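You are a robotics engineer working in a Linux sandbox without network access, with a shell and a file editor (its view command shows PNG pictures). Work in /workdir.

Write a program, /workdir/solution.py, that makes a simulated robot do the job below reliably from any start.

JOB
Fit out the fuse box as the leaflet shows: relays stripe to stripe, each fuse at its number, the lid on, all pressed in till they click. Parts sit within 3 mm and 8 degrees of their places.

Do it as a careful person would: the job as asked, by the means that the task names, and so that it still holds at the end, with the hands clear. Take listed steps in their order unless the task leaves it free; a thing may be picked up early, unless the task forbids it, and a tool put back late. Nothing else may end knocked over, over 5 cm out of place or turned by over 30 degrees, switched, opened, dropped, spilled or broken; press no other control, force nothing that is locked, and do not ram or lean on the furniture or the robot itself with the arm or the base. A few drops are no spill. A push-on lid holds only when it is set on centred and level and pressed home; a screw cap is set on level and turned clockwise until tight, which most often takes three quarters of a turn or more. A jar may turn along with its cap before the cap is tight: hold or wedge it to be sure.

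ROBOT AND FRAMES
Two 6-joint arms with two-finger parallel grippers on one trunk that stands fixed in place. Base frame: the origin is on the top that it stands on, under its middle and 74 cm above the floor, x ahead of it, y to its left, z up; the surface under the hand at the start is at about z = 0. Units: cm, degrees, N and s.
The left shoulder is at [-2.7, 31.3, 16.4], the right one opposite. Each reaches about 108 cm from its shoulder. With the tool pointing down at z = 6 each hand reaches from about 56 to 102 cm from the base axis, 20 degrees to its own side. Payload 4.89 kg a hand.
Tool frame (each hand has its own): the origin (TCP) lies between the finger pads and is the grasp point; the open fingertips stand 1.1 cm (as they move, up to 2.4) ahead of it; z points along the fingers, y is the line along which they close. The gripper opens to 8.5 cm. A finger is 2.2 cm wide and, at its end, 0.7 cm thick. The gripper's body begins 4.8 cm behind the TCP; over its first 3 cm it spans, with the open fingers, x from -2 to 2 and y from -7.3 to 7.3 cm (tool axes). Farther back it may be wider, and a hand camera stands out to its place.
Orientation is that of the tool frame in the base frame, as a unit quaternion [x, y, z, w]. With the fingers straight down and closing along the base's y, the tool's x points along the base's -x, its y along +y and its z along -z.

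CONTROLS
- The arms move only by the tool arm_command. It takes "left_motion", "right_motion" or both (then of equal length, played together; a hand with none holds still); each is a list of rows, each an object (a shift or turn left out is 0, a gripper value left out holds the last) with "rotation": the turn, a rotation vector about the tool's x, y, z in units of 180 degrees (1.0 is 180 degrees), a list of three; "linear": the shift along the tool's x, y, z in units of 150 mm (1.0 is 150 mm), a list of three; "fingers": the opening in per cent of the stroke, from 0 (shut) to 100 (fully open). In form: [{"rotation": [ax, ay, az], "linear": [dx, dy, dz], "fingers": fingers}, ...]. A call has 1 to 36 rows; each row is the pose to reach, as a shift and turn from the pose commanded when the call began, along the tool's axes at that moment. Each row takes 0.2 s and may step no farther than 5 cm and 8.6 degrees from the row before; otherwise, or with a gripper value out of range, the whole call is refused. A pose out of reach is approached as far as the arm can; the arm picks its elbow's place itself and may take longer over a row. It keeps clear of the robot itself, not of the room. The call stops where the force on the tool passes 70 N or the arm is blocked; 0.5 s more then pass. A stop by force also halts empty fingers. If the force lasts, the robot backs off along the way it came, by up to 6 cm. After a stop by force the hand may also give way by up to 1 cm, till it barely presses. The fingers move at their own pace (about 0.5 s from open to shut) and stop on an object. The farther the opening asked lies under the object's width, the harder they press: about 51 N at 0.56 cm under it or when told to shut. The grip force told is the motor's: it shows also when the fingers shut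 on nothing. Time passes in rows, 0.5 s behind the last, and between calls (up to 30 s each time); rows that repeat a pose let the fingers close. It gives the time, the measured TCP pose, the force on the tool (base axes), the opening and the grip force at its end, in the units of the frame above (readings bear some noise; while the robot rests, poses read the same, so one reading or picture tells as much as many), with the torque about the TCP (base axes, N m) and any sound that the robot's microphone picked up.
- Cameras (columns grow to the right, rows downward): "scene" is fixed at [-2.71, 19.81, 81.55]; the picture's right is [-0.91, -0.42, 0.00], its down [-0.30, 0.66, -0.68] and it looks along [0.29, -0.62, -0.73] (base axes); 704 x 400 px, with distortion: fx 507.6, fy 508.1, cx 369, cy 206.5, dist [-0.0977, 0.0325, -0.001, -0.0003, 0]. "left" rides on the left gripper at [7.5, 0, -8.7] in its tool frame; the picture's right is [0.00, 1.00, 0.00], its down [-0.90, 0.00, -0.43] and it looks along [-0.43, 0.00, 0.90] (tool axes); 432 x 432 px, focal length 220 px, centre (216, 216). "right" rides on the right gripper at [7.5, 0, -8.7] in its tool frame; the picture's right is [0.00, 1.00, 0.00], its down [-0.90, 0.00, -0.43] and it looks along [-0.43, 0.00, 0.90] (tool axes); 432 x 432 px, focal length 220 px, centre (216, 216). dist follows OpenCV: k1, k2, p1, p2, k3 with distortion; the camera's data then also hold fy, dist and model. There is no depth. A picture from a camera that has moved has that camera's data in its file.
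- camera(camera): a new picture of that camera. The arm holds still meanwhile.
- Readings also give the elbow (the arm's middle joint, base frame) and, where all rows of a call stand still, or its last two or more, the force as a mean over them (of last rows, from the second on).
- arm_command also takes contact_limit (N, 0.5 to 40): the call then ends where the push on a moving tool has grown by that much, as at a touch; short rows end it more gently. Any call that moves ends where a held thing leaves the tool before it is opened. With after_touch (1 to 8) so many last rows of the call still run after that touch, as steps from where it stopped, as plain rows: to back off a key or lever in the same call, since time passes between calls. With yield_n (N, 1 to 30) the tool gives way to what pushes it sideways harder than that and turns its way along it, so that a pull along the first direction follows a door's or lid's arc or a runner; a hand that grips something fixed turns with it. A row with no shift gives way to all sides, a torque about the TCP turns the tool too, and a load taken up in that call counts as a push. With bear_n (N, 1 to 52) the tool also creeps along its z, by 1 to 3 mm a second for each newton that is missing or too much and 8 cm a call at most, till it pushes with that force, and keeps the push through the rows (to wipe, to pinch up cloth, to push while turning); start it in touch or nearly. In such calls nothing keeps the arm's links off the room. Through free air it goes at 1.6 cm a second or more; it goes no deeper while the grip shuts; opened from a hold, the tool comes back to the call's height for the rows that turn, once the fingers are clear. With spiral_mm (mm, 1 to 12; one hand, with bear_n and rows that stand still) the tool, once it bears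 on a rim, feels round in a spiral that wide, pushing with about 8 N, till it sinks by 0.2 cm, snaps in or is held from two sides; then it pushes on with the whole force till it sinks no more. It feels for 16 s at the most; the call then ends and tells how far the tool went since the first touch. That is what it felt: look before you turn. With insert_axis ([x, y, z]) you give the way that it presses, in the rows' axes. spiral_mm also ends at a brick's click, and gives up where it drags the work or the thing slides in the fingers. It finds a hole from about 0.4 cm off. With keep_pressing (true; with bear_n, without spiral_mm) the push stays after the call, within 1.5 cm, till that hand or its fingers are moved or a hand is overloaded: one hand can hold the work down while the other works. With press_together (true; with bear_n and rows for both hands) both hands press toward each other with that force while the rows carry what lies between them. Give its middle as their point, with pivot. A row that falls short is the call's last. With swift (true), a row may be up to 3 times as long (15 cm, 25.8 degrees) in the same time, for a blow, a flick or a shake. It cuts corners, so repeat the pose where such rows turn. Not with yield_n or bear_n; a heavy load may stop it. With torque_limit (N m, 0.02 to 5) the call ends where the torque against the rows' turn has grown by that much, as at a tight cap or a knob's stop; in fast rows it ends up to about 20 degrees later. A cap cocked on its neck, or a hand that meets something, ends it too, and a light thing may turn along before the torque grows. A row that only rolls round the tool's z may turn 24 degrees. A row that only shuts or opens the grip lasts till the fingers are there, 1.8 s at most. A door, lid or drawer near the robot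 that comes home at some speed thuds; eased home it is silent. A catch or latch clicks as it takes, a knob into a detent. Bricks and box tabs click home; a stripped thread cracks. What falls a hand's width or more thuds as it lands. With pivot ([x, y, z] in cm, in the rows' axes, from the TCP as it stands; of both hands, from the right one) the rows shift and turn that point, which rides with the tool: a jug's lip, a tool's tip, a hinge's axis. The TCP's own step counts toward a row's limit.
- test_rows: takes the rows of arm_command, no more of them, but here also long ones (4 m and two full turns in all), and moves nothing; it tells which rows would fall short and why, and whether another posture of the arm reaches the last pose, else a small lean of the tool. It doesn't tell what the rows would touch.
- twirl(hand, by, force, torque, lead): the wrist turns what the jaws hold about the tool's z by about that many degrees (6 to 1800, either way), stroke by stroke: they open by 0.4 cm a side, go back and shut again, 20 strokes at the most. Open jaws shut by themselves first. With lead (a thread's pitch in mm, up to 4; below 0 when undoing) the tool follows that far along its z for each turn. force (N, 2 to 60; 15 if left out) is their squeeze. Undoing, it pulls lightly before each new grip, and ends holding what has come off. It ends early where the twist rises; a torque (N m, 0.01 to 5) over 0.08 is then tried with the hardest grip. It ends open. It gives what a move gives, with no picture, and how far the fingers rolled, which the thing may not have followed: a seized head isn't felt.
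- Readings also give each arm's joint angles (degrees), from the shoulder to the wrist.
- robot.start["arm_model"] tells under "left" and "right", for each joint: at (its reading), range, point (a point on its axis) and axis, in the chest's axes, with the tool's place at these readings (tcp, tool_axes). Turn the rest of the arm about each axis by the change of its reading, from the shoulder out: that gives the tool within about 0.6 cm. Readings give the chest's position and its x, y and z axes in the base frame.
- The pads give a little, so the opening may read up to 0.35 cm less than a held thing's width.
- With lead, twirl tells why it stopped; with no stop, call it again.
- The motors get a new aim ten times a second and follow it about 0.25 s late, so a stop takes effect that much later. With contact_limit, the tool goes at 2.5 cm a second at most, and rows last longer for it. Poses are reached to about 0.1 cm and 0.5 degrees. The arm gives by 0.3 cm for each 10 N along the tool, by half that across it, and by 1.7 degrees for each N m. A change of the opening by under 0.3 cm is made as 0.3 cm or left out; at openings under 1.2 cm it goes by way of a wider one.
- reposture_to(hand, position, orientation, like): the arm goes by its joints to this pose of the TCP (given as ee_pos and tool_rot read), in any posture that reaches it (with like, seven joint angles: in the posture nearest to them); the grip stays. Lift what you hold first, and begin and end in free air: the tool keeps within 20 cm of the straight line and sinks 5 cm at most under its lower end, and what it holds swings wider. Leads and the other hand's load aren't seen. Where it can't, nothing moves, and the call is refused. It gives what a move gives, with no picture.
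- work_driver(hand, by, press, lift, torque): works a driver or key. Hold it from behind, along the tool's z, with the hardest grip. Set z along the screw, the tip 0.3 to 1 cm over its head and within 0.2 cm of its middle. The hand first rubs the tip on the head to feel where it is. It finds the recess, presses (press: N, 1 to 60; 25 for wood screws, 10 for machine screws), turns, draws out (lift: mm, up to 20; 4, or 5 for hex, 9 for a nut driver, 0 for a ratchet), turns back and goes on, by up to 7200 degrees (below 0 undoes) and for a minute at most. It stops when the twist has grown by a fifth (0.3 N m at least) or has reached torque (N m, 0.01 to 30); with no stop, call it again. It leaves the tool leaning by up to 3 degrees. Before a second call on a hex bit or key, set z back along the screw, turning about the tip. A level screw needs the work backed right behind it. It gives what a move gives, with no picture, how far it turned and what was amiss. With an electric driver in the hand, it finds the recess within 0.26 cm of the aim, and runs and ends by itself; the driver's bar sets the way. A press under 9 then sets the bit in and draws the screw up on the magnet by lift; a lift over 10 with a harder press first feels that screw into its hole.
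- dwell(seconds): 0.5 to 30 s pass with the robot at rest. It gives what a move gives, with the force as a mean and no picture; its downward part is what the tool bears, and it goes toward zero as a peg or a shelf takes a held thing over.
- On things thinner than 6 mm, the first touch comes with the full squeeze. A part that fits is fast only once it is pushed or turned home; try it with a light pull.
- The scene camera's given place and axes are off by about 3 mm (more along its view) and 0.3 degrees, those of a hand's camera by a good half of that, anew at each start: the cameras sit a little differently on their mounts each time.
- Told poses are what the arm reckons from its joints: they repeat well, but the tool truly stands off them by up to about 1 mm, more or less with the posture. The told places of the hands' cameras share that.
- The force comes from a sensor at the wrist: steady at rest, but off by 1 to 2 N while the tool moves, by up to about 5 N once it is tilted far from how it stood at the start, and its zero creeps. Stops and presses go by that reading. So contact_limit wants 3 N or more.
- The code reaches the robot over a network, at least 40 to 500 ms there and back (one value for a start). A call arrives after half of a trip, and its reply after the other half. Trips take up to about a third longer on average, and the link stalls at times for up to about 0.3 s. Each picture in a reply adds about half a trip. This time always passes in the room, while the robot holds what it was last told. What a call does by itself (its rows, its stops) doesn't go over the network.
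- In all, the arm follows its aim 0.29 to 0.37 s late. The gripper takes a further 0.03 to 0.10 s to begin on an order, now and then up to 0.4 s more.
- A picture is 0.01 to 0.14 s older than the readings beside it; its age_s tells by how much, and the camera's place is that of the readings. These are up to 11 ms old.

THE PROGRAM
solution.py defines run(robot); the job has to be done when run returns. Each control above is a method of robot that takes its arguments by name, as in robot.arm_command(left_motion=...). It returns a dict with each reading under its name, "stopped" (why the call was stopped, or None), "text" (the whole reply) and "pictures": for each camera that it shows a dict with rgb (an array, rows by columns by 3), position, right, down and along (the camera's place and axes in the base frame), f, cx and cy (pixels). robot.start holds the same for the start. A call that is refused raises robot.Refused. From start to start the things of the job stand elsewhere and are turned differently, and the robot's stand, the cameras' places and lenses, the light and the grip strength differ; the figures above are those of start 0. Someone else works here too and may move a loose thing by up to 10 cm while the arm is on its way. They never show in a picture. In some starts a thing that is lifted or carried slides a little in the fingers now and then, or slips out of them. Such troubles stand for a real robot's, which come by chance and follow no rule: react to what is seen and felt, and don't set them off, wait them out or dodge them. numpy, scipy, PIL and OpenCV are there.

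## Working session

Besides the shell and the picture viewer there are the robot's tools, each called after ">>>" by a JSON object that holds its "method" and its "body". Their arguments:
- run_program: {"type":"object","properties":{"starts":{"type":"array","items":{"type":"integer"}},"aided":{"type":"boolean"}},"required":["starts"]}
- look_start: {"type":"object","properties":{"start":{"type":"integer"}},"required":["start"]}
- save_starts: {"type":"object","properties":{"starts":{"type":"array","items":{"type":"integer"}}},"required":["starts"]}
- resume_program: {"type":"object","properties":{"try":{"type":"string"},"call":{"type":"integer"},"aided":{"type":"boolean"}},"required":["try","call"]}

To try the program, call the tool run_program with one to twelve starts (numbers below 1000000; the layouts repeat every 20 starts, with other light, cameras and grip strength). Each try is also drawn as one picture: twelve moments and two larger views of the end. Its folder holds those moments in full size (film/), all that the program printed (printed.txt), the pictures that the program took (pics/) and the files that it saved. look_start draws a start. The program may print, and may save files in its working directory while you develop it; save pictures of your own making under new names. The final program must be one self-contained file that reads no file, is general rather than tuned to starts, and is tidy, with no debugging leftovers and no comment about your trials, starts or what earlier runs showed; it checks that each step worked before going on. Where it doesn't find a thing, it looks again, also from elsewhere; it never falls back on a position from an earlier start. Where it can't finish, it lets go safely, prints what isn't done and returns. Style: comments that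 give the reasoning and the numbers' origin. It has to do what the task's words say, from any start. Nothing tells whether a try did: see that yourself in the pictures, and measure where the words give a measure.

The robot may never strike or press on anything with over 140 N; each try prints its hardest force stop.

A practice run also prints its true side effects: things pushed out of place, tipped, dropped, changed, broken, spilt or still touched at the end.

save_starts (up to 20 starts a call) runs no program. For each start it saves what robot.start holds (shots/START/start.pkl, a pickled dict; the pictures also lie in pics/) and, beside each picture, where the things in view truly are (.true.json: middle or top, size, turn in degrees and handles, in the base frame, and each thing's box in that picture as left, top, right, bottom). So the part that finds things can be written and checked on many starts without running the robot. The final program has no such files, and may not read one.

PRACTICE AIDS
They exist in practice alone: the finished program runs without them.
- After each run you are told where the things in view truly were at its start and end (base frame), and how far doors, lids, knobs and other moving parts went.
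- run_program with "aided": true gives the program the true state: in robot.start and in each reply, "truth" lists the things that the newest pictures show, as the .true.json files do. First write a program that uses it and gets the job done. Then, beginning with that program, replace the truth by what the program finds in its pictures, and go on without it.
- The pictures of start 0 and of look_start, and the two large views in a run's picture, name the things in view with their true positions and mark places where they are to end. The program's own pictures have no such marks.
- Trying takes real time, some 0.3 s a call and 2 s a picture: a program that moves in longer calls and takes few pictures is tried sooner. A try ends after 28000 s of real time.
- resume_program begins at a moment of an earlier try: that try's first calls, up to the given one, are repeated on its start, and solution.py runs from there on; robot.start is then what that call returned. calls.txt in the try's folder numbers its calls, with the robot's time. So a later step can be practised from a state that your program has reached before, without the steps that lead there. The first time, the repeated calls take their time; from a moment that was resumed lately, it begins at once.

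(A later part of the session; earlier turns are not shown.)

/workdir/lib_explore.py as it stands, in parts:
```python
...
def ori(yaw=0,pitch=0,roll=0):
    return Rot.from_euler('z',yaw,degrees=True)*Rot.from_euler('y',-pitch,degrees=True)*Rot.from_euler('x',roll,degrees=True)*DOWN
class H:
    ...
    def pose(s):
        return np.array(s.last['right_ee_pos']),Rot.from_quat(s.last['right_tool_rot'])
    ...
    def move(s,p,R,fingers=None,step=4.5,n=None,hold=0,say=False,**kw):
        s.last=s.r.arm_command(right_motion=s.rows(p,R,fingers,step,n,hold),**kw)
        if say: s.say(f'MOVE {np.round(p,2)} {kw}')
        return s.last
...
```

>>> {"method": "run_program", "body": {"starts": [0], "aided": true}}

```text
start 0: the program ran to its end; ended at 59 s after 46 calls; force stops 0; side effects: none; picture: runs/004_start0/film.png
truly, at the start (base frame, cm): orange fuse middle [16.9, -27.3, 2.3], turned -90.0 degrees; yellow fuse middle [16.9, -17.7, 2.3], turned -90.0 degrees; blue fuse middle [23.1, -22.5, 2.3], turned -90.0 degrees; green fuse middle [16.9, -22.5, 2.3], turned -90.0 degrees; brown fuse middle [23.1, -27.3, 2.3], turned -90.0 degrees; red fuse middle [23.1, -17.7, 2.3], turned -90.0 degrees; black relay middle [14.5, -62.5, 2.6], turned -90.0 degrees; grey relay middle [14.5, -74.5, 2.6], turned -90.0 degrees; black relay middle [14.5, -68.5, 2.6], turned -90.0 degrees; fuse box lid middle [31.2, -71.9, 3.3], turned -90.0 degrees; ball mast middle [26.5, 3.0, 5.3], turned -90.0 degrees; brass finial middle [27.5, 10.0, 2.1], turned -90.0 degrees; vane arrow middle [35.0, 19.5, 2.5], turned -90.0 degrees; leaflet middle [50.1, -45.0, 13.3], turned -90.0 degrees
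truly, at the end (base frame, cm): orange fuse middle [16.9, -27.3, 2.3], turned -90.0 degrees; yellow fuse middle [16.9, -17.7, 2.3], turned -90.0 degrees; blue fuse middle [23.1, -22.5, 2.3], turned -90.0 degrees; green fuse middle [16.9, -22.5, 2.3], turned -90.0 degrees; brown fuse middle [23.1, -27.3, 2.3], turned -90.0 degrees; red fuse middle [23.1, -17.7, 2.3], turned -90.0 degrees; grey relay middle [14.5, -74.5, 2.6], turned -90.0 degrees; black relay middle [14.5, -68.5, 2.6], turned -90.0 degrees; fuse box lid middle [31.2, -71.9, 3.3], turned -90.0 degrees; leaflet middle [50.1, -45.0, 13.3], turned -90.0 degrees; ball mast middle [26.5, 3.0, 5.3], turned -90.0 degrees; brass finial middle [27.5, 10.0, 2.1], turned -90.0 degrees; vane arrow middle [35.0, 19.5, 2.5], turned -90.0 degrees
 [0.11, -0.29, 0.08] 8.51 0.1 None {'clock': 8.4}
MOVE [ 43 -42  27] {} -> [42.99, -42.07, 27.08] [-0.002, 0.966, 0.002, 0.26] [-1.3, -0.9, -1.3] [0.09, -0.28, 0.06] 8.51 0.1 None {'clock': 10.2}
MOVE [ 30 -45  11] {} -> [30.01, -45.04, 10.97] [-0.383, 0.924, 0.001, 0.0] [0.2, 0.2, -0.1] [-0.02, 0.02, -0.01] 8.51 0.0 None {'clock': 20.1}
MOVE [ 30 -45  11] {} -> [29.97, -44.94, 11.02] [-0.706, 0.708, 0.001, -0.001] [0.2, 0.5, -0.1] [-0.08, 0.03, 0.02] 8.51 0.1 None {'clock': 22.7}
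MOVE [ 30 -45  11] {} -> [29.99, -45.04, 10.99] [0.0, 1.0, 0.0, 0.0] [0.2, 0.5, -0.3] [-0.06, 0.01, 0.03] 8.51 0.0 None {'clock': 26.4}
MOVE [ 30 -45  11] {} -> [29.99, -45.05, 10.98] [0.384, 0.923, 0.0, 0.0] [-0.3, 0.4, -0.2] [-0.07, -0.05, 0.01] 8.51 0.0 None {'clock': 28.9}
MOVE [ 30 -45  11] {} -> [30.0, -44.95, 11.04] [0.707, 0.708, 0.001, 0.001] [0.3, 0.1, -0.3] [-0.01, 0.02, 0.01] 8.51 0.1 None {'clock': 31.4}
MOVE [ 31 -72  14] {} -> [31.09, -71.99, 13.98] [0.706, 0.708, 0.001, 0.001] [-0.3, 0.5, 0.1] [-0.08, -0.04, 0.0] 8.51 0.0 None {'clock': 34.2}
MOVE [ 31 -72  14] {} -> [31.02, -72.01, 14.02] [-0.002, 1.0, 0.0, 0.0] [-0.3, 0.4, 0.3] [-0.08, -0.05, -0.01] 8.51 0.1 None {'clock': 38.0}
MOVE [ 31 -72  14] {} -> [30.97, -72.03, 14.0] [-0.705, 0.709, 0.001, 0.0] [0.4, 0.3, 0.4] [-0.04, 0.08, 0.02] 8.51 0.1 None {'clock': 41.8}
MOVE [ 35 -72  14] {} -> [34.96, -71.96, 14.0] [-0.003, 1.0, -0.001, -0.001] [-1.1, 0.1, 0.4] [-0.04, -0.18, 0.01] 8.51 0.0 None {'clock': 45.6}
MOVE [ 14.5 -62.5  12. ] {} -> [14.62, -62.4, 11.95] [0.002, 1.0, 0.0, 0.003] [0.7, -0.3, -0.2] [0.05, 0.12, 0.0] 8.51 0.0 None {'clock': 48.1}
MOVE [ 14.5 -62.5   7. ] {} -> [14.42, -62.51, 7.06] [0.002, 1.0, -0.002, -0.002] [0.0, 0.3, 0.6] [-0.05, 0.01, 0.02] 4.29 0.0 None {'clock': 49.9}
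MOVE [ 14.5 -62.5  12. ] {} -> [14.52, -62.51, 11.98] [-0.003, 1.0, 0.001, -0.001] [-0.1, -0.1, -0.5] [0.02, -0.02, -0.01] 4.29 0.1 None {'clock': 51.7}
MOVE [ 30 -55  14] {} -> [30.04, -55.04, 14.04] [0.003, 1.0, 0.002, 0.0] [-0.7, -0.1, 0.0] [-0.01, -0.1, 0.01] 4.29 0.0 None {'clock': 53.8}
MOVE [ 30 -35  14] {} -> [29.9, -34.96, 13.94] [-0.002, 1.0, -0.001, 0.0] [-0.1, -0.6, 0.0] [0.09, -0.01, 0.02] 4.29 0.1 None {'clock': 56.0}
MOVE [ 16.9 -27.3  12. ] {} -> [23.88, -31.41, 12.97] [-0.002, 1.0, -0.001, 0.001] [0.2, -0.1, 0.5] [0.01, 0.04, 0.01] 2.09 0.0 None {'clock': 57.3}
MOVE [ 16.9 -27.3   7. ] {} -> [23.89, -31.41, 12.97] [-0.002, 1.0, -0.001, 0.0] [0.4, 0.0, 0.3] [0.0, 0.06, 0.01] 2.09 0.1 None {'clock': 58.5}
```

```bash
cd /workdir; cat > geo.py <<'E'
import pickle,numpy as np,cv2
def load(f,cam='right'):
    o=pickle.load(open(f,'rb')); p=o['pictures'][cam]; p['o']=o; return p
def proj(p,X):
    X=np.asarray(X,float)-p['position']; z=X@p['along']
    return np.stack([p['cx']+p['f']*(X@p['right'])/z,p['cy']+p['f']*(X@p['down'])/z],-1)
def ray(p,u,v):
    return p['along']+p['right']*(u-p['cx'])/p['f']+p['down']*(v-p['cy'])/p['f']
def hit(p,u,v,z):
    r=ray(p,u,v); return p['position']+r*(z-p['position'][2])/r[2]
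def rect(p,O,ex,ey,w,h,res):
    u,v=np.meshgrid(np.arange(int(w/res))*res,np.arange(int(h/res))*res)
    X=np.array(O)+u[...,None]*np.array(ex)+v[...,None]*np.array(ey)
    q=proj(p,X).astype(np.float32)
    return cv2.remap(p['rgb'],q[...,0],q[...,1],cv2.INTER_CUBIC)
E
python3 - <<'E'
from geo import *
import cv2
ims=[]
for i in range(4):
    p=load(f'runs/004_start0/leaf{i}.pkl')
    ims.append(cv2.resize(p['rgb'][::-1,::-1],None,fx=2,fy=2,interpolation=cv2.INTER_CUBIC))
cv2.imwrite('m.png',np.vstack([np.hstack(ims[:2]),np.hstack(ims[2:])])[...,::-1])
E
```

```text
(no output)
```

View /workdir/m.png

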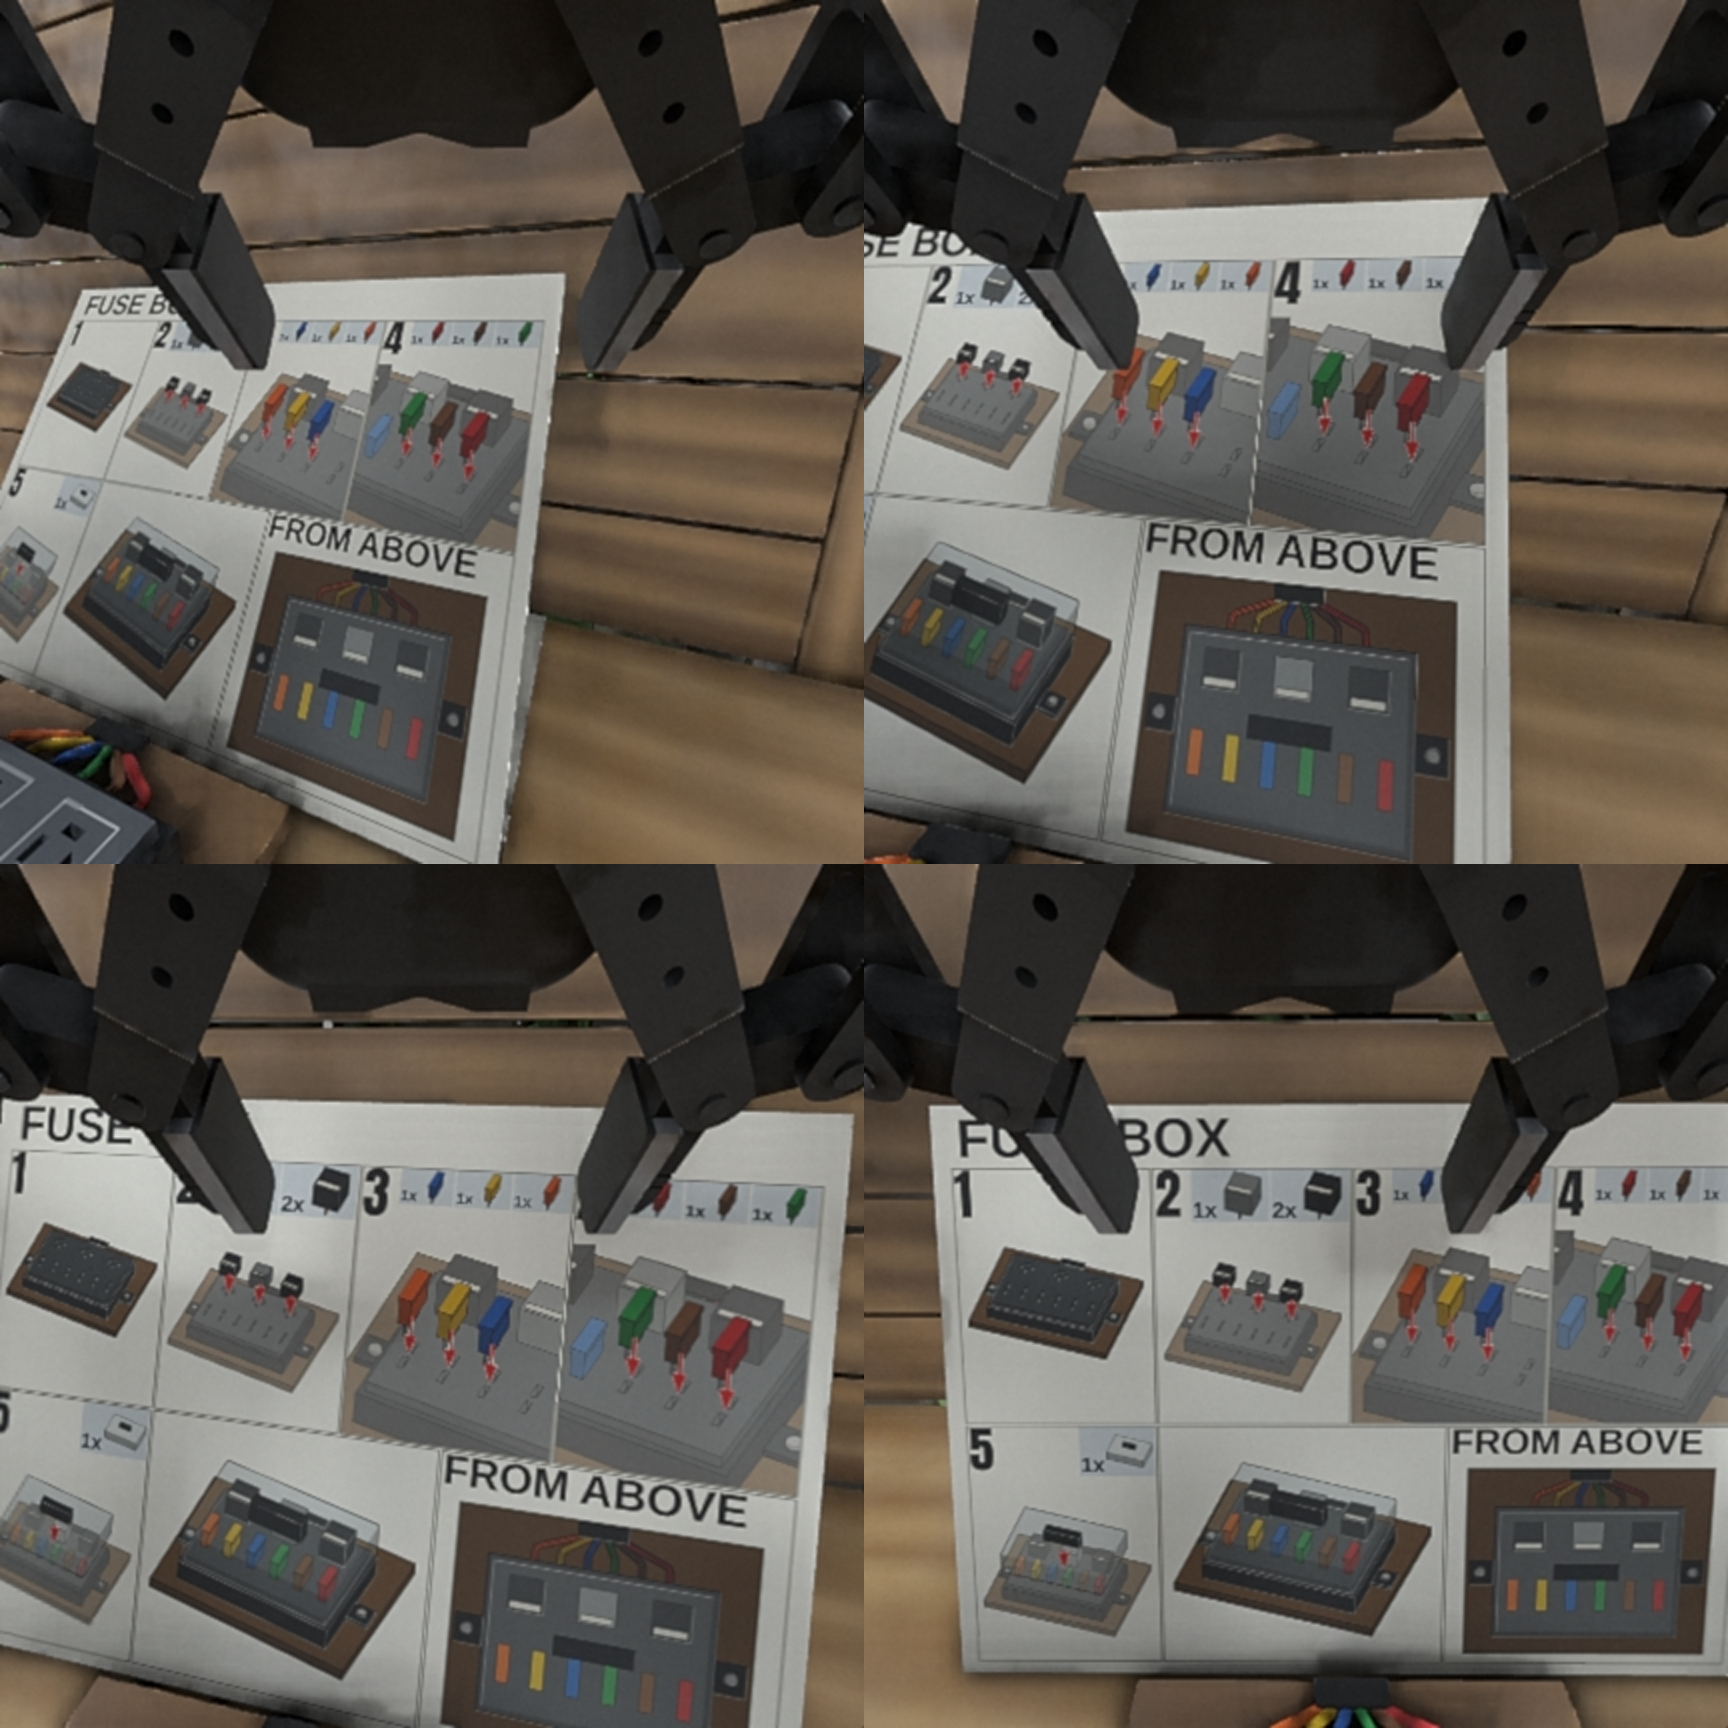

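```bash
cd /workdir; cat lib_explore.py > solution.py; cat >> solution.py <<'E'
def run(robot):
    h=H(robot)
    p,R=h.pose()
    h.move([p[0],p[1],30],ori())
    h.move([30,-55,14],ori(0,0))
    h.move([30,-22,14],ori(0,0),fingers=25,hold=2,say=1)
    first=True
    for name,(x,y) in dict(orange=(16.9,-27.3),green=(16.9,-22.5),yellow=(16.9,-17.7),brown=(23.1,-27.3)).items():
        for yaw in (0,180,-180):
            p0,R0=h.pose()
            rows=[]
            for P,Y in (([30,-22,14],yaw/2),([30,-22,14],yaw*.999),([x,-20,12],yaw*.999),([x,y,12],yaw*.999),([x,y,7],yaw*.999),([x,y,3.5],yaw*.999)):
                d=R0.inv().apply(np.array(P,float)-p0); rv=(R0.inv()*ori(Y)).as_rotvec(degrees=True)
                rows.append({'linear':list(map(float,d/15)),'rotation':list(map(float,rv/180))})
            o=robot.test_rows(right_motion=rows)
            if first: print({k:v for k,v in o.items() if k!='truth'}); first=False
            print(name,yaw,o['text'])
E
```

```text
(no output)
```

>>> {"method": "run_program", "body": {"starts": [0]}}

```text
start 0: the program ran to its end; ended at 7 s after 15 calls; force stops 0; side effects: none; picture: runs/005_start0/film.png
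truly, at the start (base frame, cm): orange fuse middle [16.9, -27.3, 2.3], turned -90.0 degrees; yellow fuse middle [16.9, -17.7, 2.3], turned -90.0 degrees; blue fuse middle [23.1, -22.5, 2.3], turned -90.0 degrees; green fuse middle [16.9, -22.5, 2.3], turned -90.0 degrees; brown fuse middle [23.1, -27.3, 2.3], turned -90.0 degrees; red fuse middle [23.1, -17.7, 2.3], turned -90.0 degrees; black relay middle [14.5, -62.5, 2.6], turned -90.0 degrees; grey relay middle [14.5, -74.5, 2.6], turned -90.0 degrees; black relay middle [14.5, -68.5, 2.6], turned -90.0 degrees; fuse box lid middle [31.2, -71.9, 3.3], turned -90.0 degrees; ball mast middle [26.5, 3.0, 5.3], turned -90.0 degrees; brass finial middle [27.5, 10.0, 2.1], turned -90.0 degrees; vane arrow middle [35.0, 19.5, 2.5], turned -90.0 degrees; leaflet middle [50.1, -45.0, 13.3], turned -90.0 degrees
truly, at the end (base frame, cm): orange fuse middle [16.9, -27.3, 2.3], turned -90.0 degrees; yellow fuse middle [16.9, -17.7, 2.3], turned -90.0 degrees; blue fuse middle [23.1, -22.5, 2.3], turned -90.0 degrees; green fuse middle [16.9, -22.5, 2.3], turned -90.0 degrees; brown fuse middle [23.1, -27.3, 2.3], turned -90.0 degrees; red fuse middle [23.1, -17.7, 2.3], turned -90.0 degrees; black relay middle [14.5, -62.5, 2.6], turned -90.0 degrees; grey relay middle [14.5, -74.5, 2.6], turned -90.0 degrees; black relay middle [14.5, -68.5, 2.6], turned -90.0 degrees; fuse box lid middle [31.2, -71.9, 3.3], turned -90.0 degrees; ball mast middle [26.5, 3.0, 5.3], turned -90.0 degrees; leaflet middle [50.1, -45.0, 13.3], turned -90.0 degrees; brass finial middle [27.5, 10.0, 2.1], turned -90.0 degrees; vane arrow middle [35.0, 19.5, 2.5], turned -90.0 degrees
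y 3.3 cm and 0.0 degrees; no clear posture reaches the last pose from here; it does with the tool turned by [-30.0, 0.0, 0.0] degrees about the base axes)
orange 180 right hand would fall short: row 4, 5, 6 (row 4: the arm would meet the robot's body; short by 0.8 cm and 0.0 degrees; no clear posture reaches the last pose from here; it does with the tool turned by [-11.0, -11.0, 0.0] degrees about the base axes)
orange -180 right hand would fall short: row 2, 3, 4, 5, 6 (row 2: joint 6 at its end (1 is at the shoulder); short by 0.2 cm and 18.0 degrees; no clear posture reaches the last pose from here; it does with the tool turned by [-11.0, -11.0, 0.0] degrees about the base axes)
green 0 right hand would fall short: row 6 (row 6: the arm would meet the robot's body; short by 2.0 cm and 0.0 degrees; no clear posture reaches the last pose from here; it does with the tool turned by [-15.0, 0.0, 0.0] degrees about the base axes)
green 180 right hand would fall short: row 6 (row 6: the arm would meet the robot's body; short by 2.0 cm and 0.0 degrees; no clear posture reaches the last pose from here; it does with the tool turned by [0.0, -15.0, 0.0] degrees about the base axes)
green -180 right hand would fall short: row 2, 3, 4, 5, 6 (row 2: joint 6 at its end (1 is at the shoulder); short by 0.2 cm and 18.0 degrees; no clear posture reaches the last pose from here; it does with the tool turned by [0.0, -15.0, 0.0] degrees about the base axes)
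yellow 0 every row is in reach
yellow 180 every row is in reach
yellow -180 right hand would fall short: row 2, 3, 4, 5, 6 (row 2: joint 6 at its end (1 is at the shoulder); short by 0.2 cm and 18.0 degrees; another posture of the arm reaches the last pose)
brown 0 right hand would fall short: row 5, 6 (row 5: the arm would meet the robot's body; short by 1.3 cm and 0.0 degrees; no clear posture reaches the last pose from here; it does with the tool turned by [-15.0, 0.0, 0.0] degrees about the base axes)
brown 180 right hand would fall short: row 6 (row 6: the arm would meet the robot's body; short by 1.8 cm and 0.0 degrees; no clear posture reaches the last pose from here; it does with the tool turned by [0.0, -15.0, 0.0] degrees about the base axes)
brown -180 right hand would fall short: row 2, 3, 4, 5, 6 (row 2: joint 6 at its end (1 is at the shoulder); short by 0.2 cm and 18.0 degrees; no clear posture reaches the last pose from here; it does with the tool turned by [0.0, -15.0, 0.0] degrees about the base axes)
```

```bash
cd /workdir; cat lib_explore.py > solution.py; cat >> solution.py <<'E'
import re
def test(robot,h,poses):
    p0,R0=h.pose(); rows=[]
    for P,R in poses:
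        d=R0.inv().apply(np.array(P,float)-p0); rv=(R0.inv()*R).as_rotvec(degrees=True)
        rows.append({'linear':list(map(float,d/15)),'rotation':list(map(float,rv/180))})
    return robot.test_rows(right_motion=rows)
def run(robot):
    h=H(robot)
    p,R=h.pose()
    h.move([p[0],p[1],30],ori())
    h.move([30,-55,14],ori(0,0))
    h.move([30,-22,14],ori(0,0),fingers=25,hold=2,say=1)
    zs=[10,9,8,7,6.5,6,5.5,5,4.5,4,3.5]
    first=True
    for yaw in (0,90,180):
      h.move([30,-20,14],ori(yaw,0),fingers=25,hold=2,say=1)
      for name,(x,y) in dict(orange=(16.9,-27.3),green=(16.9,-22.5),brown=(23.1,-27.3),blue=(23.1,-22.5),slot40=(27,-38.5),slot30=(27,-46)).items():
        out=[]
        for lean in (-40,-30,-20,-10,0,10,20,30,40):
            R=(Rot.from_euler('y',lean,degrees=True) if yaw!=90 else Rot.from_euler('x',lean,degrees=True))*ori(yaw)
            u=np.array([x-6,y+42.]);u/=np.linalg.norm(u)
            poses=[([30,-20,14],R),([6+u[0]*32,-42+u[1]*32,12],R)]+[([x,y,z],R) for z in zs]
            o=test(robot,h,poses)
            t=o['text']
            m=re.search(r'short: row ([\d, ]+)',t)
            if m:
                bad=[int(a) for a in m.group(1).replace(',',' ').split()]
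                ok=[z for i,z in enumerate(zs) if i+3 not in bad]
                out.append(f"{lean}:{'p' if min(bad)<3 else ''}{(max(ok),min(ok)) if ok else 'X'}{'J' if 'joint' in t else ''}{'A' if 'another' in t else ''}")
            else: out.append(f'{lean}:ok')
        print(name,yaw,' '.join(out))
    print({k:v for k,v in o.items() if k!='truth'})
E
python3 - <<'E'
from geo import *
import cv2
ims=[]
for n in ['box1','box2','box3','box5','box7','relay2']:
    p=load(f'runs/004_start0/{n}.pkl')
    ims.append(cv2.resize(p['rgb'],None,fx=1.5,fy=1.5,interpolation=cv2.INTER_CUBIC))
cv2.imwrite('m.png',np.vstack([np.hstack(ims[:3]),np.hstack(ims[3:])])[...,::-1])
# height of the box top by photo-consistency
a=load('runs/004_start0/box5.pkl');b=load('runs/004_start0/box7.pkl');c=load('runs/004_start0/box3.pkl');d=load('runs/004_start0/box0.pkl')
for z in np.arange(3,5.5,.1):
    r=[cv2.cvtColor(rect(p,[25,-50,z],[0,1,0],[1,0,0],10,5,.04),cv2.COLOR_RGB2GRAY).astype(np.float32) for p in (a,b,c,d)]
    print(round(z,2),[round(float(cv2.matchTemplate(r[i],r[j][10:-10,10:-10],cv2.TM_CCOEFF_NORMED).max()),3) for i,j in((0,1),(2,3))],[cv2.minMaxLoc(cv2.matchTemplate(r[i],r[j][10:-10,10:-10],cv2.TM_CCOEFF_NORMED))[3] for i,j in((0,1),(2,3))])
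E
```

```text
3.0 [0.194, 0.76] [(2, 20), (11, 19)]
3.1 [0.24, 0.781] [(20, 2), (11, 18)]
3.2 [0.345, 0.797] [(20, 2), (11, 17)]
3.3 [0.422, 0.819] [(20, 3), (11, 17)]
3.4 [0.66, 0.833] [(20, 3), (11, 16)]
3.5 [0.94, 0.851] [(20, 3), (11, 16)]
3.6 [0.959, 0.866] [(18, 3), (11, 15)]
3.7 [0.965, 0.882] [(16, 3), (11, 15)]
3.8 [0.957, 0.897] [(14, 3), (11, 14)]
3.9 [0.964, 0.908] [(11, 3), (11, 14)]
4.0 [0.964, 0.921] [(9, 3), (11, 13)]
4.1 [0.956, 0.923] [(6, 3), (11, 12)]
4.2 [0.966, 0.932] [(4, 3), (11, 12)]
4.3 [0.96, 0.929] [(2, 3), (11, 11)]
4.4 [0.941, 0.929] [(0, 3), (11, 11)]
4.5 [0.631, 0.921] [(0, 3), (11, 10)]
4.6 [0.395, 0.911] [(0, 4), (11, 10)]
4.7 [0.34, 0.898] [(0, 4), (11, 9)]
4.8 [0.222, 0.88] [(0, 4), (11, 9)]
4.9 [0.142, 0.864] [(6, 4), (11, 8)]
5.0 [0.143, 0.839] [(4, 4), (11, 8)]
5.1 [0.143, 0.819] [(1, 4), (11, 7)]
5.2 [0.133, 0.789] [(0, 4), (11, 6)]
5.3 [0.114, 0.764] [(4, 20), (11, 6)]
5.4 [0.115, 0.734] [(1, 20), (11, 5)]
```

>>> {"method": "run_program", "body": {"starts": [0]}}

```text
start 0: the program ran to its end; ended at 33 s after 168 calls; force stops 0; side effects: none; picture: runs/006_start0/film.png
truly, at the start (base frame, cm): orange fuse middle [16.9, -27.3, 2.3], turned -90.0 degrees; yellow fuse middle [16.9, -17.7, 2.3], turned -90.0 degrees; blue fuse middle [23.1, -22.5, 2.3], turned -90.0 degrees; green fuse middle [16.9, -22.5, 2.3], turned -90.0 degrees; brown fuse middle [23.1, -27.3, 2.3], turned -90.0 degrees; red fuse middle [23.1, -17.7, 2.3], turned -90.0 degrees; black relay middle [14.5, -62.5, 2.6], turned -90.0 degrees; grey relay middle [14.5, -74.5, 2.6], turned -90.0 degrees; black relay middle [14.5, -68.5, 2.6], turned -90.0 degrees; fuse box lid middle [31.2, -71.9, 3.3], turned -90.0 degrees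; ball mast middle [26.5, 3.0, 5.3], turned -90.0 degrees; brass finial middle [27.5, 10.0, 2.1], turned -90.0 degrees; vane arrow middle [35.0, 19.5, 2.5], turned -90.0 degrees; leaflet middle [50.1, -45.0, 13.3], turned -90.0 degrees
truly, at the end (base frame, cm): orange fuse middle [16.9, -27.3, 2.3], turned -90.0 degrees; yellow fuse middle [16.9, -17.7, 2.3], turned -90.0 degrees; blue fuse middle [23.1, -22.5, 2.3], turned -90.0 degrees; green fuse middle [16.9, -22.5, 2.3], turned -90.0 degrees; brown fuse middle [23.1, -27.3, 2.3], turned -90.0 degrees; red fuse middle [23.1, -17.7, 2.3], turned -90.0 degrees; black relay middle [14.5, -62.5, 2.6], turned -90.0 degrees; grey relay middle [14.5, -74.5, 2.6], turned -90.0 degrees; black relay middle [14.5, -68.5, 2.6], turned -90.0 degrees; fuse box lid middle [31.2, -71.9, 3.3], turned -90.0 degrees; ball mast middle [26.5, 3.0, 5.3], turned -90.0 degrees; vane bearing middle [18.5, 3.0, 0.5], turned -90.0 degrees; leaflet middle [50.1, -45.0, 13.3], turned -90.0 degrees; brass finial middle [27.5, 10.0, 2.1], turned -90.0 degrees; compass cover middle [20.0, 10.0, 0.6], turned -90.0 degrees; compass hub middle [11.0, 10.0, 0.8], turned -90.0 degrees
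MOVE [ 30 -22  14] {} -> [29.95, -22.03, 14.02] [0.001, 1.0, 0.0, 0.0] [-0.5, -0.4, 0.6] [0.07, -0.08, 0.0] 2.11 0.0 None {'clock': 6.0}
MOVE [ 30 -20  14] {} -> [30.05, -20.05, 14.02] [0.001, 1.0, 0.0, 0.0] [0.0, -0.2, 0.2] [0.01, -0.02, 0.01] 2.11 0.0 None {'clock': 7.4}
orange 0 -40:X -30:X -20:X -10:X 0:X 10:X 20:X 30:(10, 6.5) 40:p(10, 3.5)A
green 0 -40:XA -30:XA -20:XA -10:(10, 9)A 0:(10, 5.5) 10:ok 20:ok 30:ok 40:p(9, 3.5)A
brown 0 -40:pX -30:X -20:X -10:X 0:(10, 8) 10:ok 20:ok 30:ok 40:ok
blue 0 -40:XA -30:XA -20:XA -10:(10, 6.5) 0:ok 10:ok 20:ok 30:ok 40:p(10, 3.5)A
slot40 0 -40:pX -30:pX -20:X -10:X 0:(10, 8) 10:ok 20:ok 30:ok 40:ok
slot30 0 -40:pX -30:pX -20:X -10:X 0:(10, 6) 10:ok 20:ok 30:ok 40:ok
MOVE [ 30 -20  14] {} -> [30.01, -19.96, 14.0] [0.709, -0.705, -0.001, 0.001] [0.2, -0.2, 0.3] [0.02, 0.0, -0.01] 2.11 0.1 None {'clock': 17.1}
orange 90 -40:ok -30:ok -20:ok -10:(10, 5.5) 0:X 10:X 20:X 30:X 40:X
green 90 -40:ok -30:ok -20:ok -10:ok 0:(10, 5.5) 10:XA 20:X 30:X 40:pX
brown 90 -40:ok -30:ok -20:ok -10:ok 0:(10, 5.5) 10:X 20:X 30:X 40:X
blue 90 -40:ok -30:ok -20:ok -10:ok 0:ok 10:(10, 5.5) 20:(10, 8)A 30:X 40:X
slot40 90 -40:ok -30:ok -20:(10, 5.5) -10:(10, 6.5) 0:(10, 6.5) 10:X 20:X 30:X 40:X
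slot30 90 -40:XA -30:(10, 10)A -20:(10, 10)A -10:(10, 8)A 0:(10, 6.5) 10:(10, 4) 20:ok 30:ok 40:ok
MOVE [ 30 -20  14] {} -> [30.03, -20.01, 14.03] [1.0, -0.003, 0.001, -0.001] [0.1, 0.0, -0.1] [0.02, 0.02, 0.01] 2.11 0.0 None {'clock': 26.7}
orange 180 -40:X -30:X -20:X -10:X 0:X 10:(10, 10) 20:ok 30:XJA 40:pXA
green 180 -40:XA -30:XA -20:XA -10:(10, 9)A 0:(10, 5.5) 10:ok 20:ok 30:ok 40:p(9, 3.5)A
brown 180 -40:pX -30:X -20:XA -10:(10, 10)A 0:(10, 5) 10:XJA 20:XJA 30:XJA 40:XJA
blue 180 -40:XA -30:XA -20:XA -10:(10, 6.5) 0:ok 10:ok 20:ok 30:ok 40:p(10, 3.5)A
slot40 180 -40:pX -30:pX -20:pXJ -10:pXJ 0:pXJ 10:pXJA 20:pXJA 30:pXJA 40:pXJA
slot30 180 -40:pX -30:pX -20:pXJ -10:pXJ 0:pXJ 10:pXJA 20:pXJA 30:pXJA 40:pXJA
{'stopped': None, 'text': 'right hand would fall short: row 2, 3, 4, 5, 6, 7, 8, 9, 10, 11, 12, 13 (row 2: joint 6 at its end (1 is at the shoulder); short by 24.2 cm and 1.0 degrees; another posture of the arm reaches the last pose)', 'right hand would fall short': 'row 2, 3, 4, 5, 6, 7, 8, 9, 10, 11, 12, 13 (row 2: joint 6 at its end (1 is at the shoulder); short by 24.2 cm and 1.0 degrees; another posture of the arm reaches the last pose)', 'pictures': {}}
```

```bash
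cd /workdir; cat runs/006_start0/printed.txt
```

```text
MOVE [ 30 -22  14] {} -> [29.95, -22.03, 14.02] [0.001, 1.0, 0.0, 0.0] [-0.5, -0.4, 0.6] [0.07, -0.08, 0.0] 2.11 0.0 None {'clock': 6.0}
MOVE [ 30 -20  14] {} -> [30.05, -20.05, 14.02] [0.001, 1.0, 0.0, 0.0] [0.0, -0.2, 0.2] [0.01, -0.02, 0.01] 2.11 0.0 None {'clock': 7.4}
orange 0 -40:X -30:X -20:X -10:X 0:X 10:X 20:X 30:(10, 6.5) 40:p(10, 3.5)A
green 0 -40:XA -30:XA -20:XA -10:(10, 9)A 0:(10, 5.5) 10:ok 20:ok 30:ok 40:p(9, 3.5)A
brown 0 -40:pX -30:X -20:X -10:X 0:(10, 8) 10:ok 20:ok 30:ok 40:ok
blue 0 -40:XA -30:XA -20:XA -10:(10, 6.5) 0:ok 10:ok 20:ok 30:ok 40:p(10, 3.5)A
slot40 0 -40:pX -30:pX -20:X -10:X 0:(10, 8) 10:ok 20:ok 30:ok 40:ok
slot30 0 -40:pX -30:pX -20:X -10:X 0:(10, 6) 10:ok 20:ok 30:ok 40:ok
MOVE [ 30 -20  14] {} -> [30.01, -19.96, 14.0] [0.709, -0.705, -0.001, 0.001] [0.2, -0.2, 0.3] [0.02, 0.0, -0.01] 2.11 0.1 None {'clock': 17.1}
orange 90 -40:ok -30:ok -20:ok -10:(10, 5.5) 0:X 10:X 20:X 30:X 40:X
green 90 -40:ok -30:ok -20:ok -10:ok 0:(10, 5.5) 10:XA 20:X 30:X 40:pX
brown 90 -40:ok -30:ok -20:ok -10:ok 0:(10, 5.5) 10:X 20:X 30:X 40:X
blue 90 -40:ok -30:ok -20:ok -10:ok 0:ok 10:(10, 5.5) 20:(10, 8)A 30:X 40:X
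slot40 90 -40:ok -30:ok -20:(10, 5.5) -10:(10, 6.5) 0:(10, 6.5) 10:X 20:X 30:X 40:X
slot30 90 -40:XA -30:(10, 10)A -20:(10, 10)A -10:(10, 8)A 0:(10, 6.5) 10:(10, 4) 20:ok 30:ok 40:ok
MOVE [ 30 -20  14] {} -> [30.03, -20.01, 14.03] [1.0, -0.003, 0.001, -0.001] [0.1, 0.0, -0.1] [0.02, 0.02, 0.01] 2.11 0.0 None {'clock': 26.7}
orange 180 -40:X -30:X -20:X -10:X 0:X 10:(10, 10) 20:ok 30:XJA 40:pXA
green 180 -40:XA -30:XA -20:XA -10:(10, 9)A 0:(10, 5.5) 10:ok 20:ok 30:ok 40:p(9, 3.5)A
brown 180 -40:pX -30:X -20:XA -10:(10, 10)A 0:(10, 5) 10:XJA 20:XJA 30:XJA 40:XJA
blue 180 -40:XA -30:XA -20:XA -10:(10, 6.5) 0:ok 10:ok 20:ok 30:ok 40:p(10, 3.5)A
slot40 180 -40:pX -30:pX -20:pXJ -10:pXJ 0:pXJ 10:pXJA 20:pXJA 30:pXJA 40:pXJA
slot30 180 -40:pX -30:pX -20:pXJ -10:pXJ 0:pXJ 10:pXJA 20:pXJA 30:pXJA 40:pXJA
{'stopped': None, 'text': 'right hand would fall short: row 2, 3, 4, 5, 6, 7, 8, 9, 10, 11, 12, 13 (row 2: joint 6 at its end (1 is at the shoulder); short by 24.2 cm and 1.0 degrees; another posture of the arm reaches the last pose)', 'right hand would fall short': 'row 2, 3, 4, 5, 6, 7, 8, 9, 10, 11, 12, 13 (row 2: joint 6 at its end (1 is at the shoulder); short by 24.2 cm and 1.0 degrees; another posture of the arm reaches the last pose)', 'pictures': {}}
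```

View /workdir/m.png

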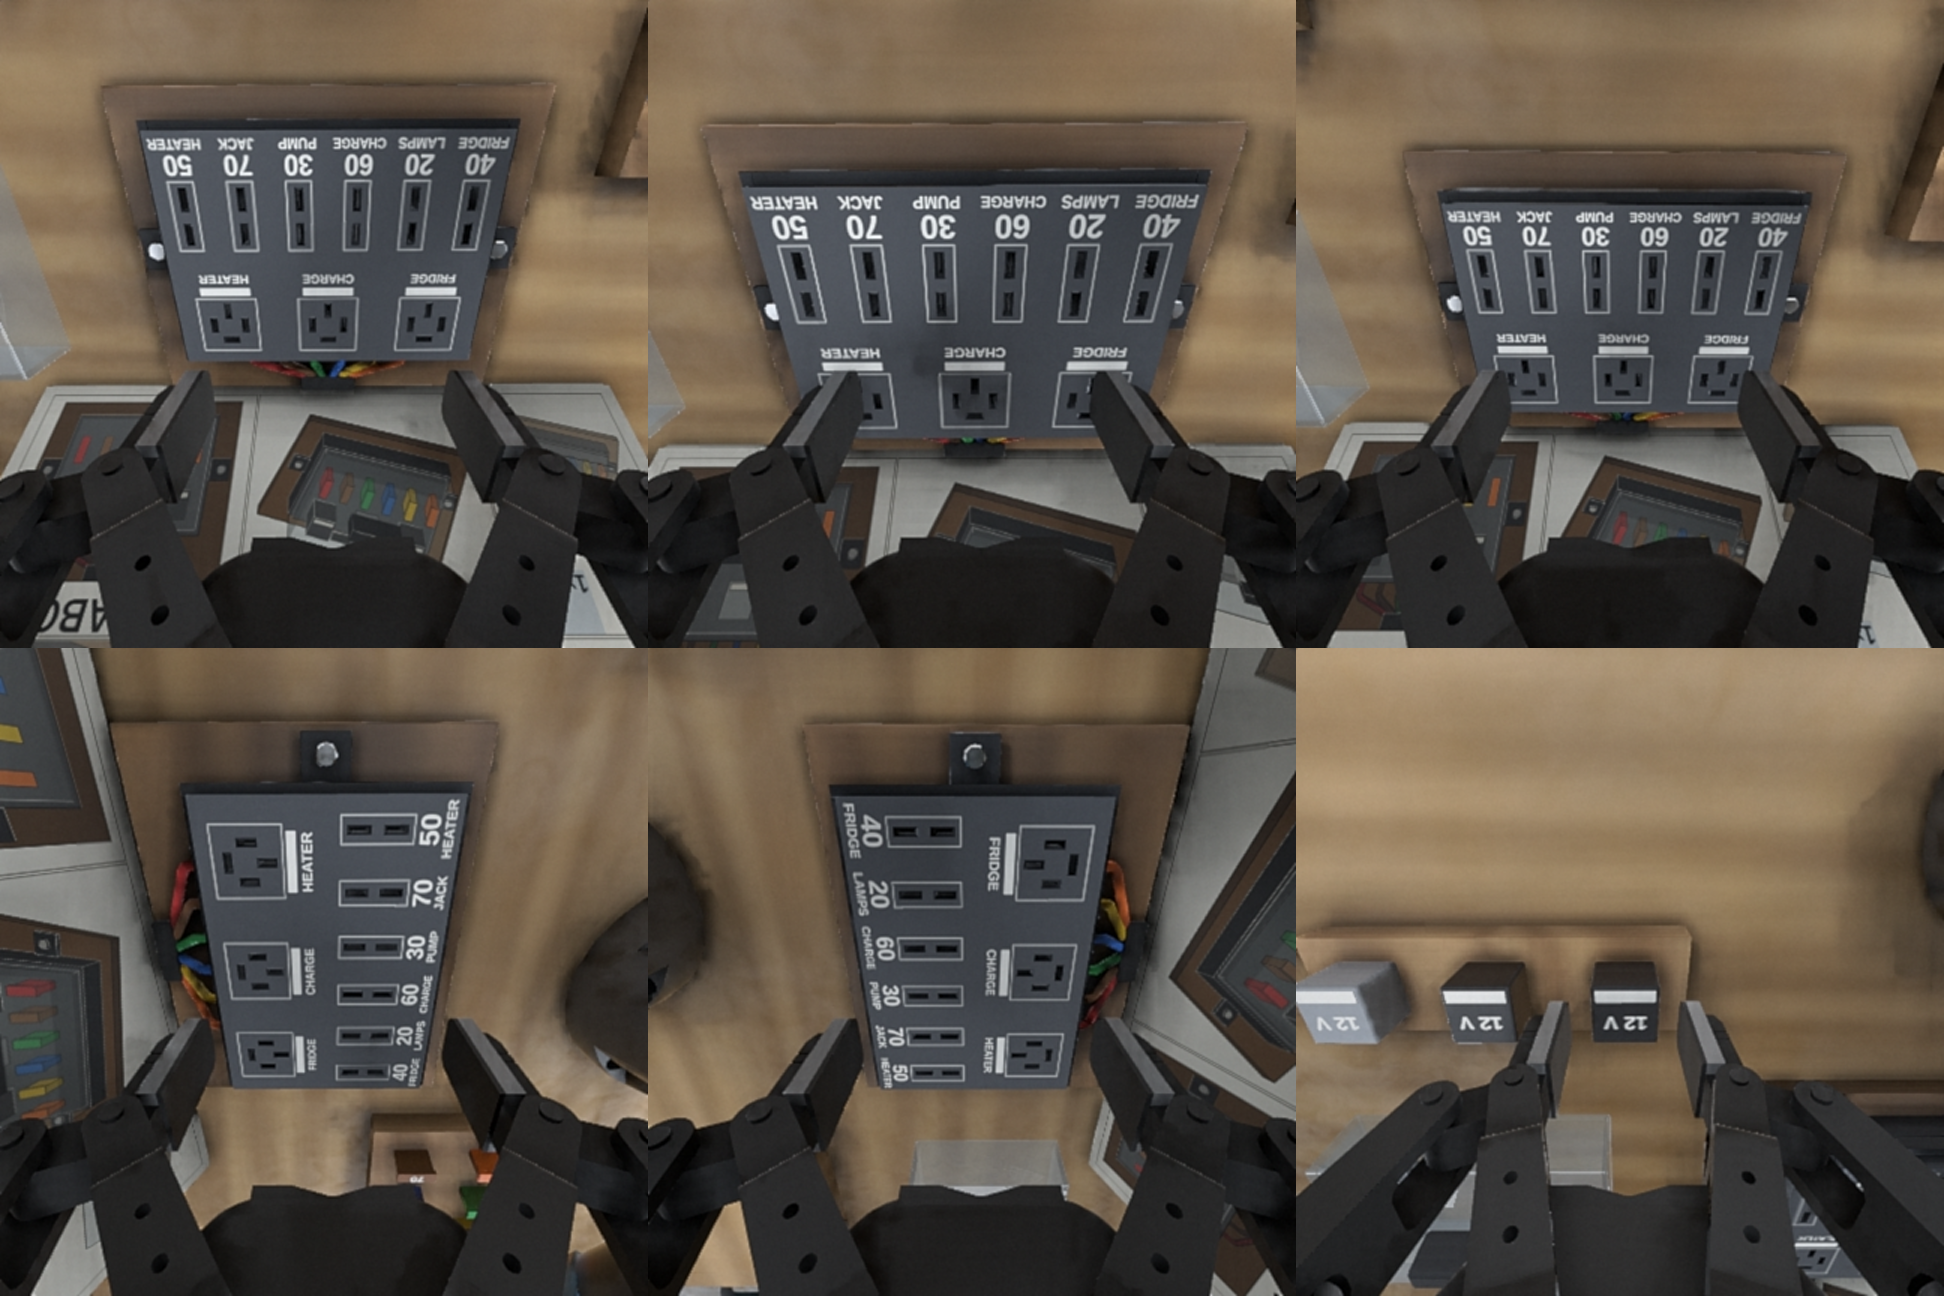

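```bash
cd /workdir; python3 - <<'E'
from geo import *
import cv2
p=load('runs/004_start0/box1.pkl')
res=.0125
im=rect(p,[23,-36,4.1],[0,-1,0],[1,0,0],18,15,res)[::-1].copy()
H,W=im.shape[:2]
for i in range(19):
    x=int(i/res); cv2.line(im,(x,0),(x,12),(255,255,0),1); cv2.putText(im,str(-36-i),(x+2,24),0,.45,(255,255,0),1)
for i in range(16):
    y=H-1-int(i/res); cv2.line(im,(0,y),(12,y),(255,255,0),1); cv2.putText(im,str(23+i),(14,y),0,.45,(255,255,0),1)
cv2.imwrite('m.png',im[...,::-1])
E
```

```text
(no output)
```

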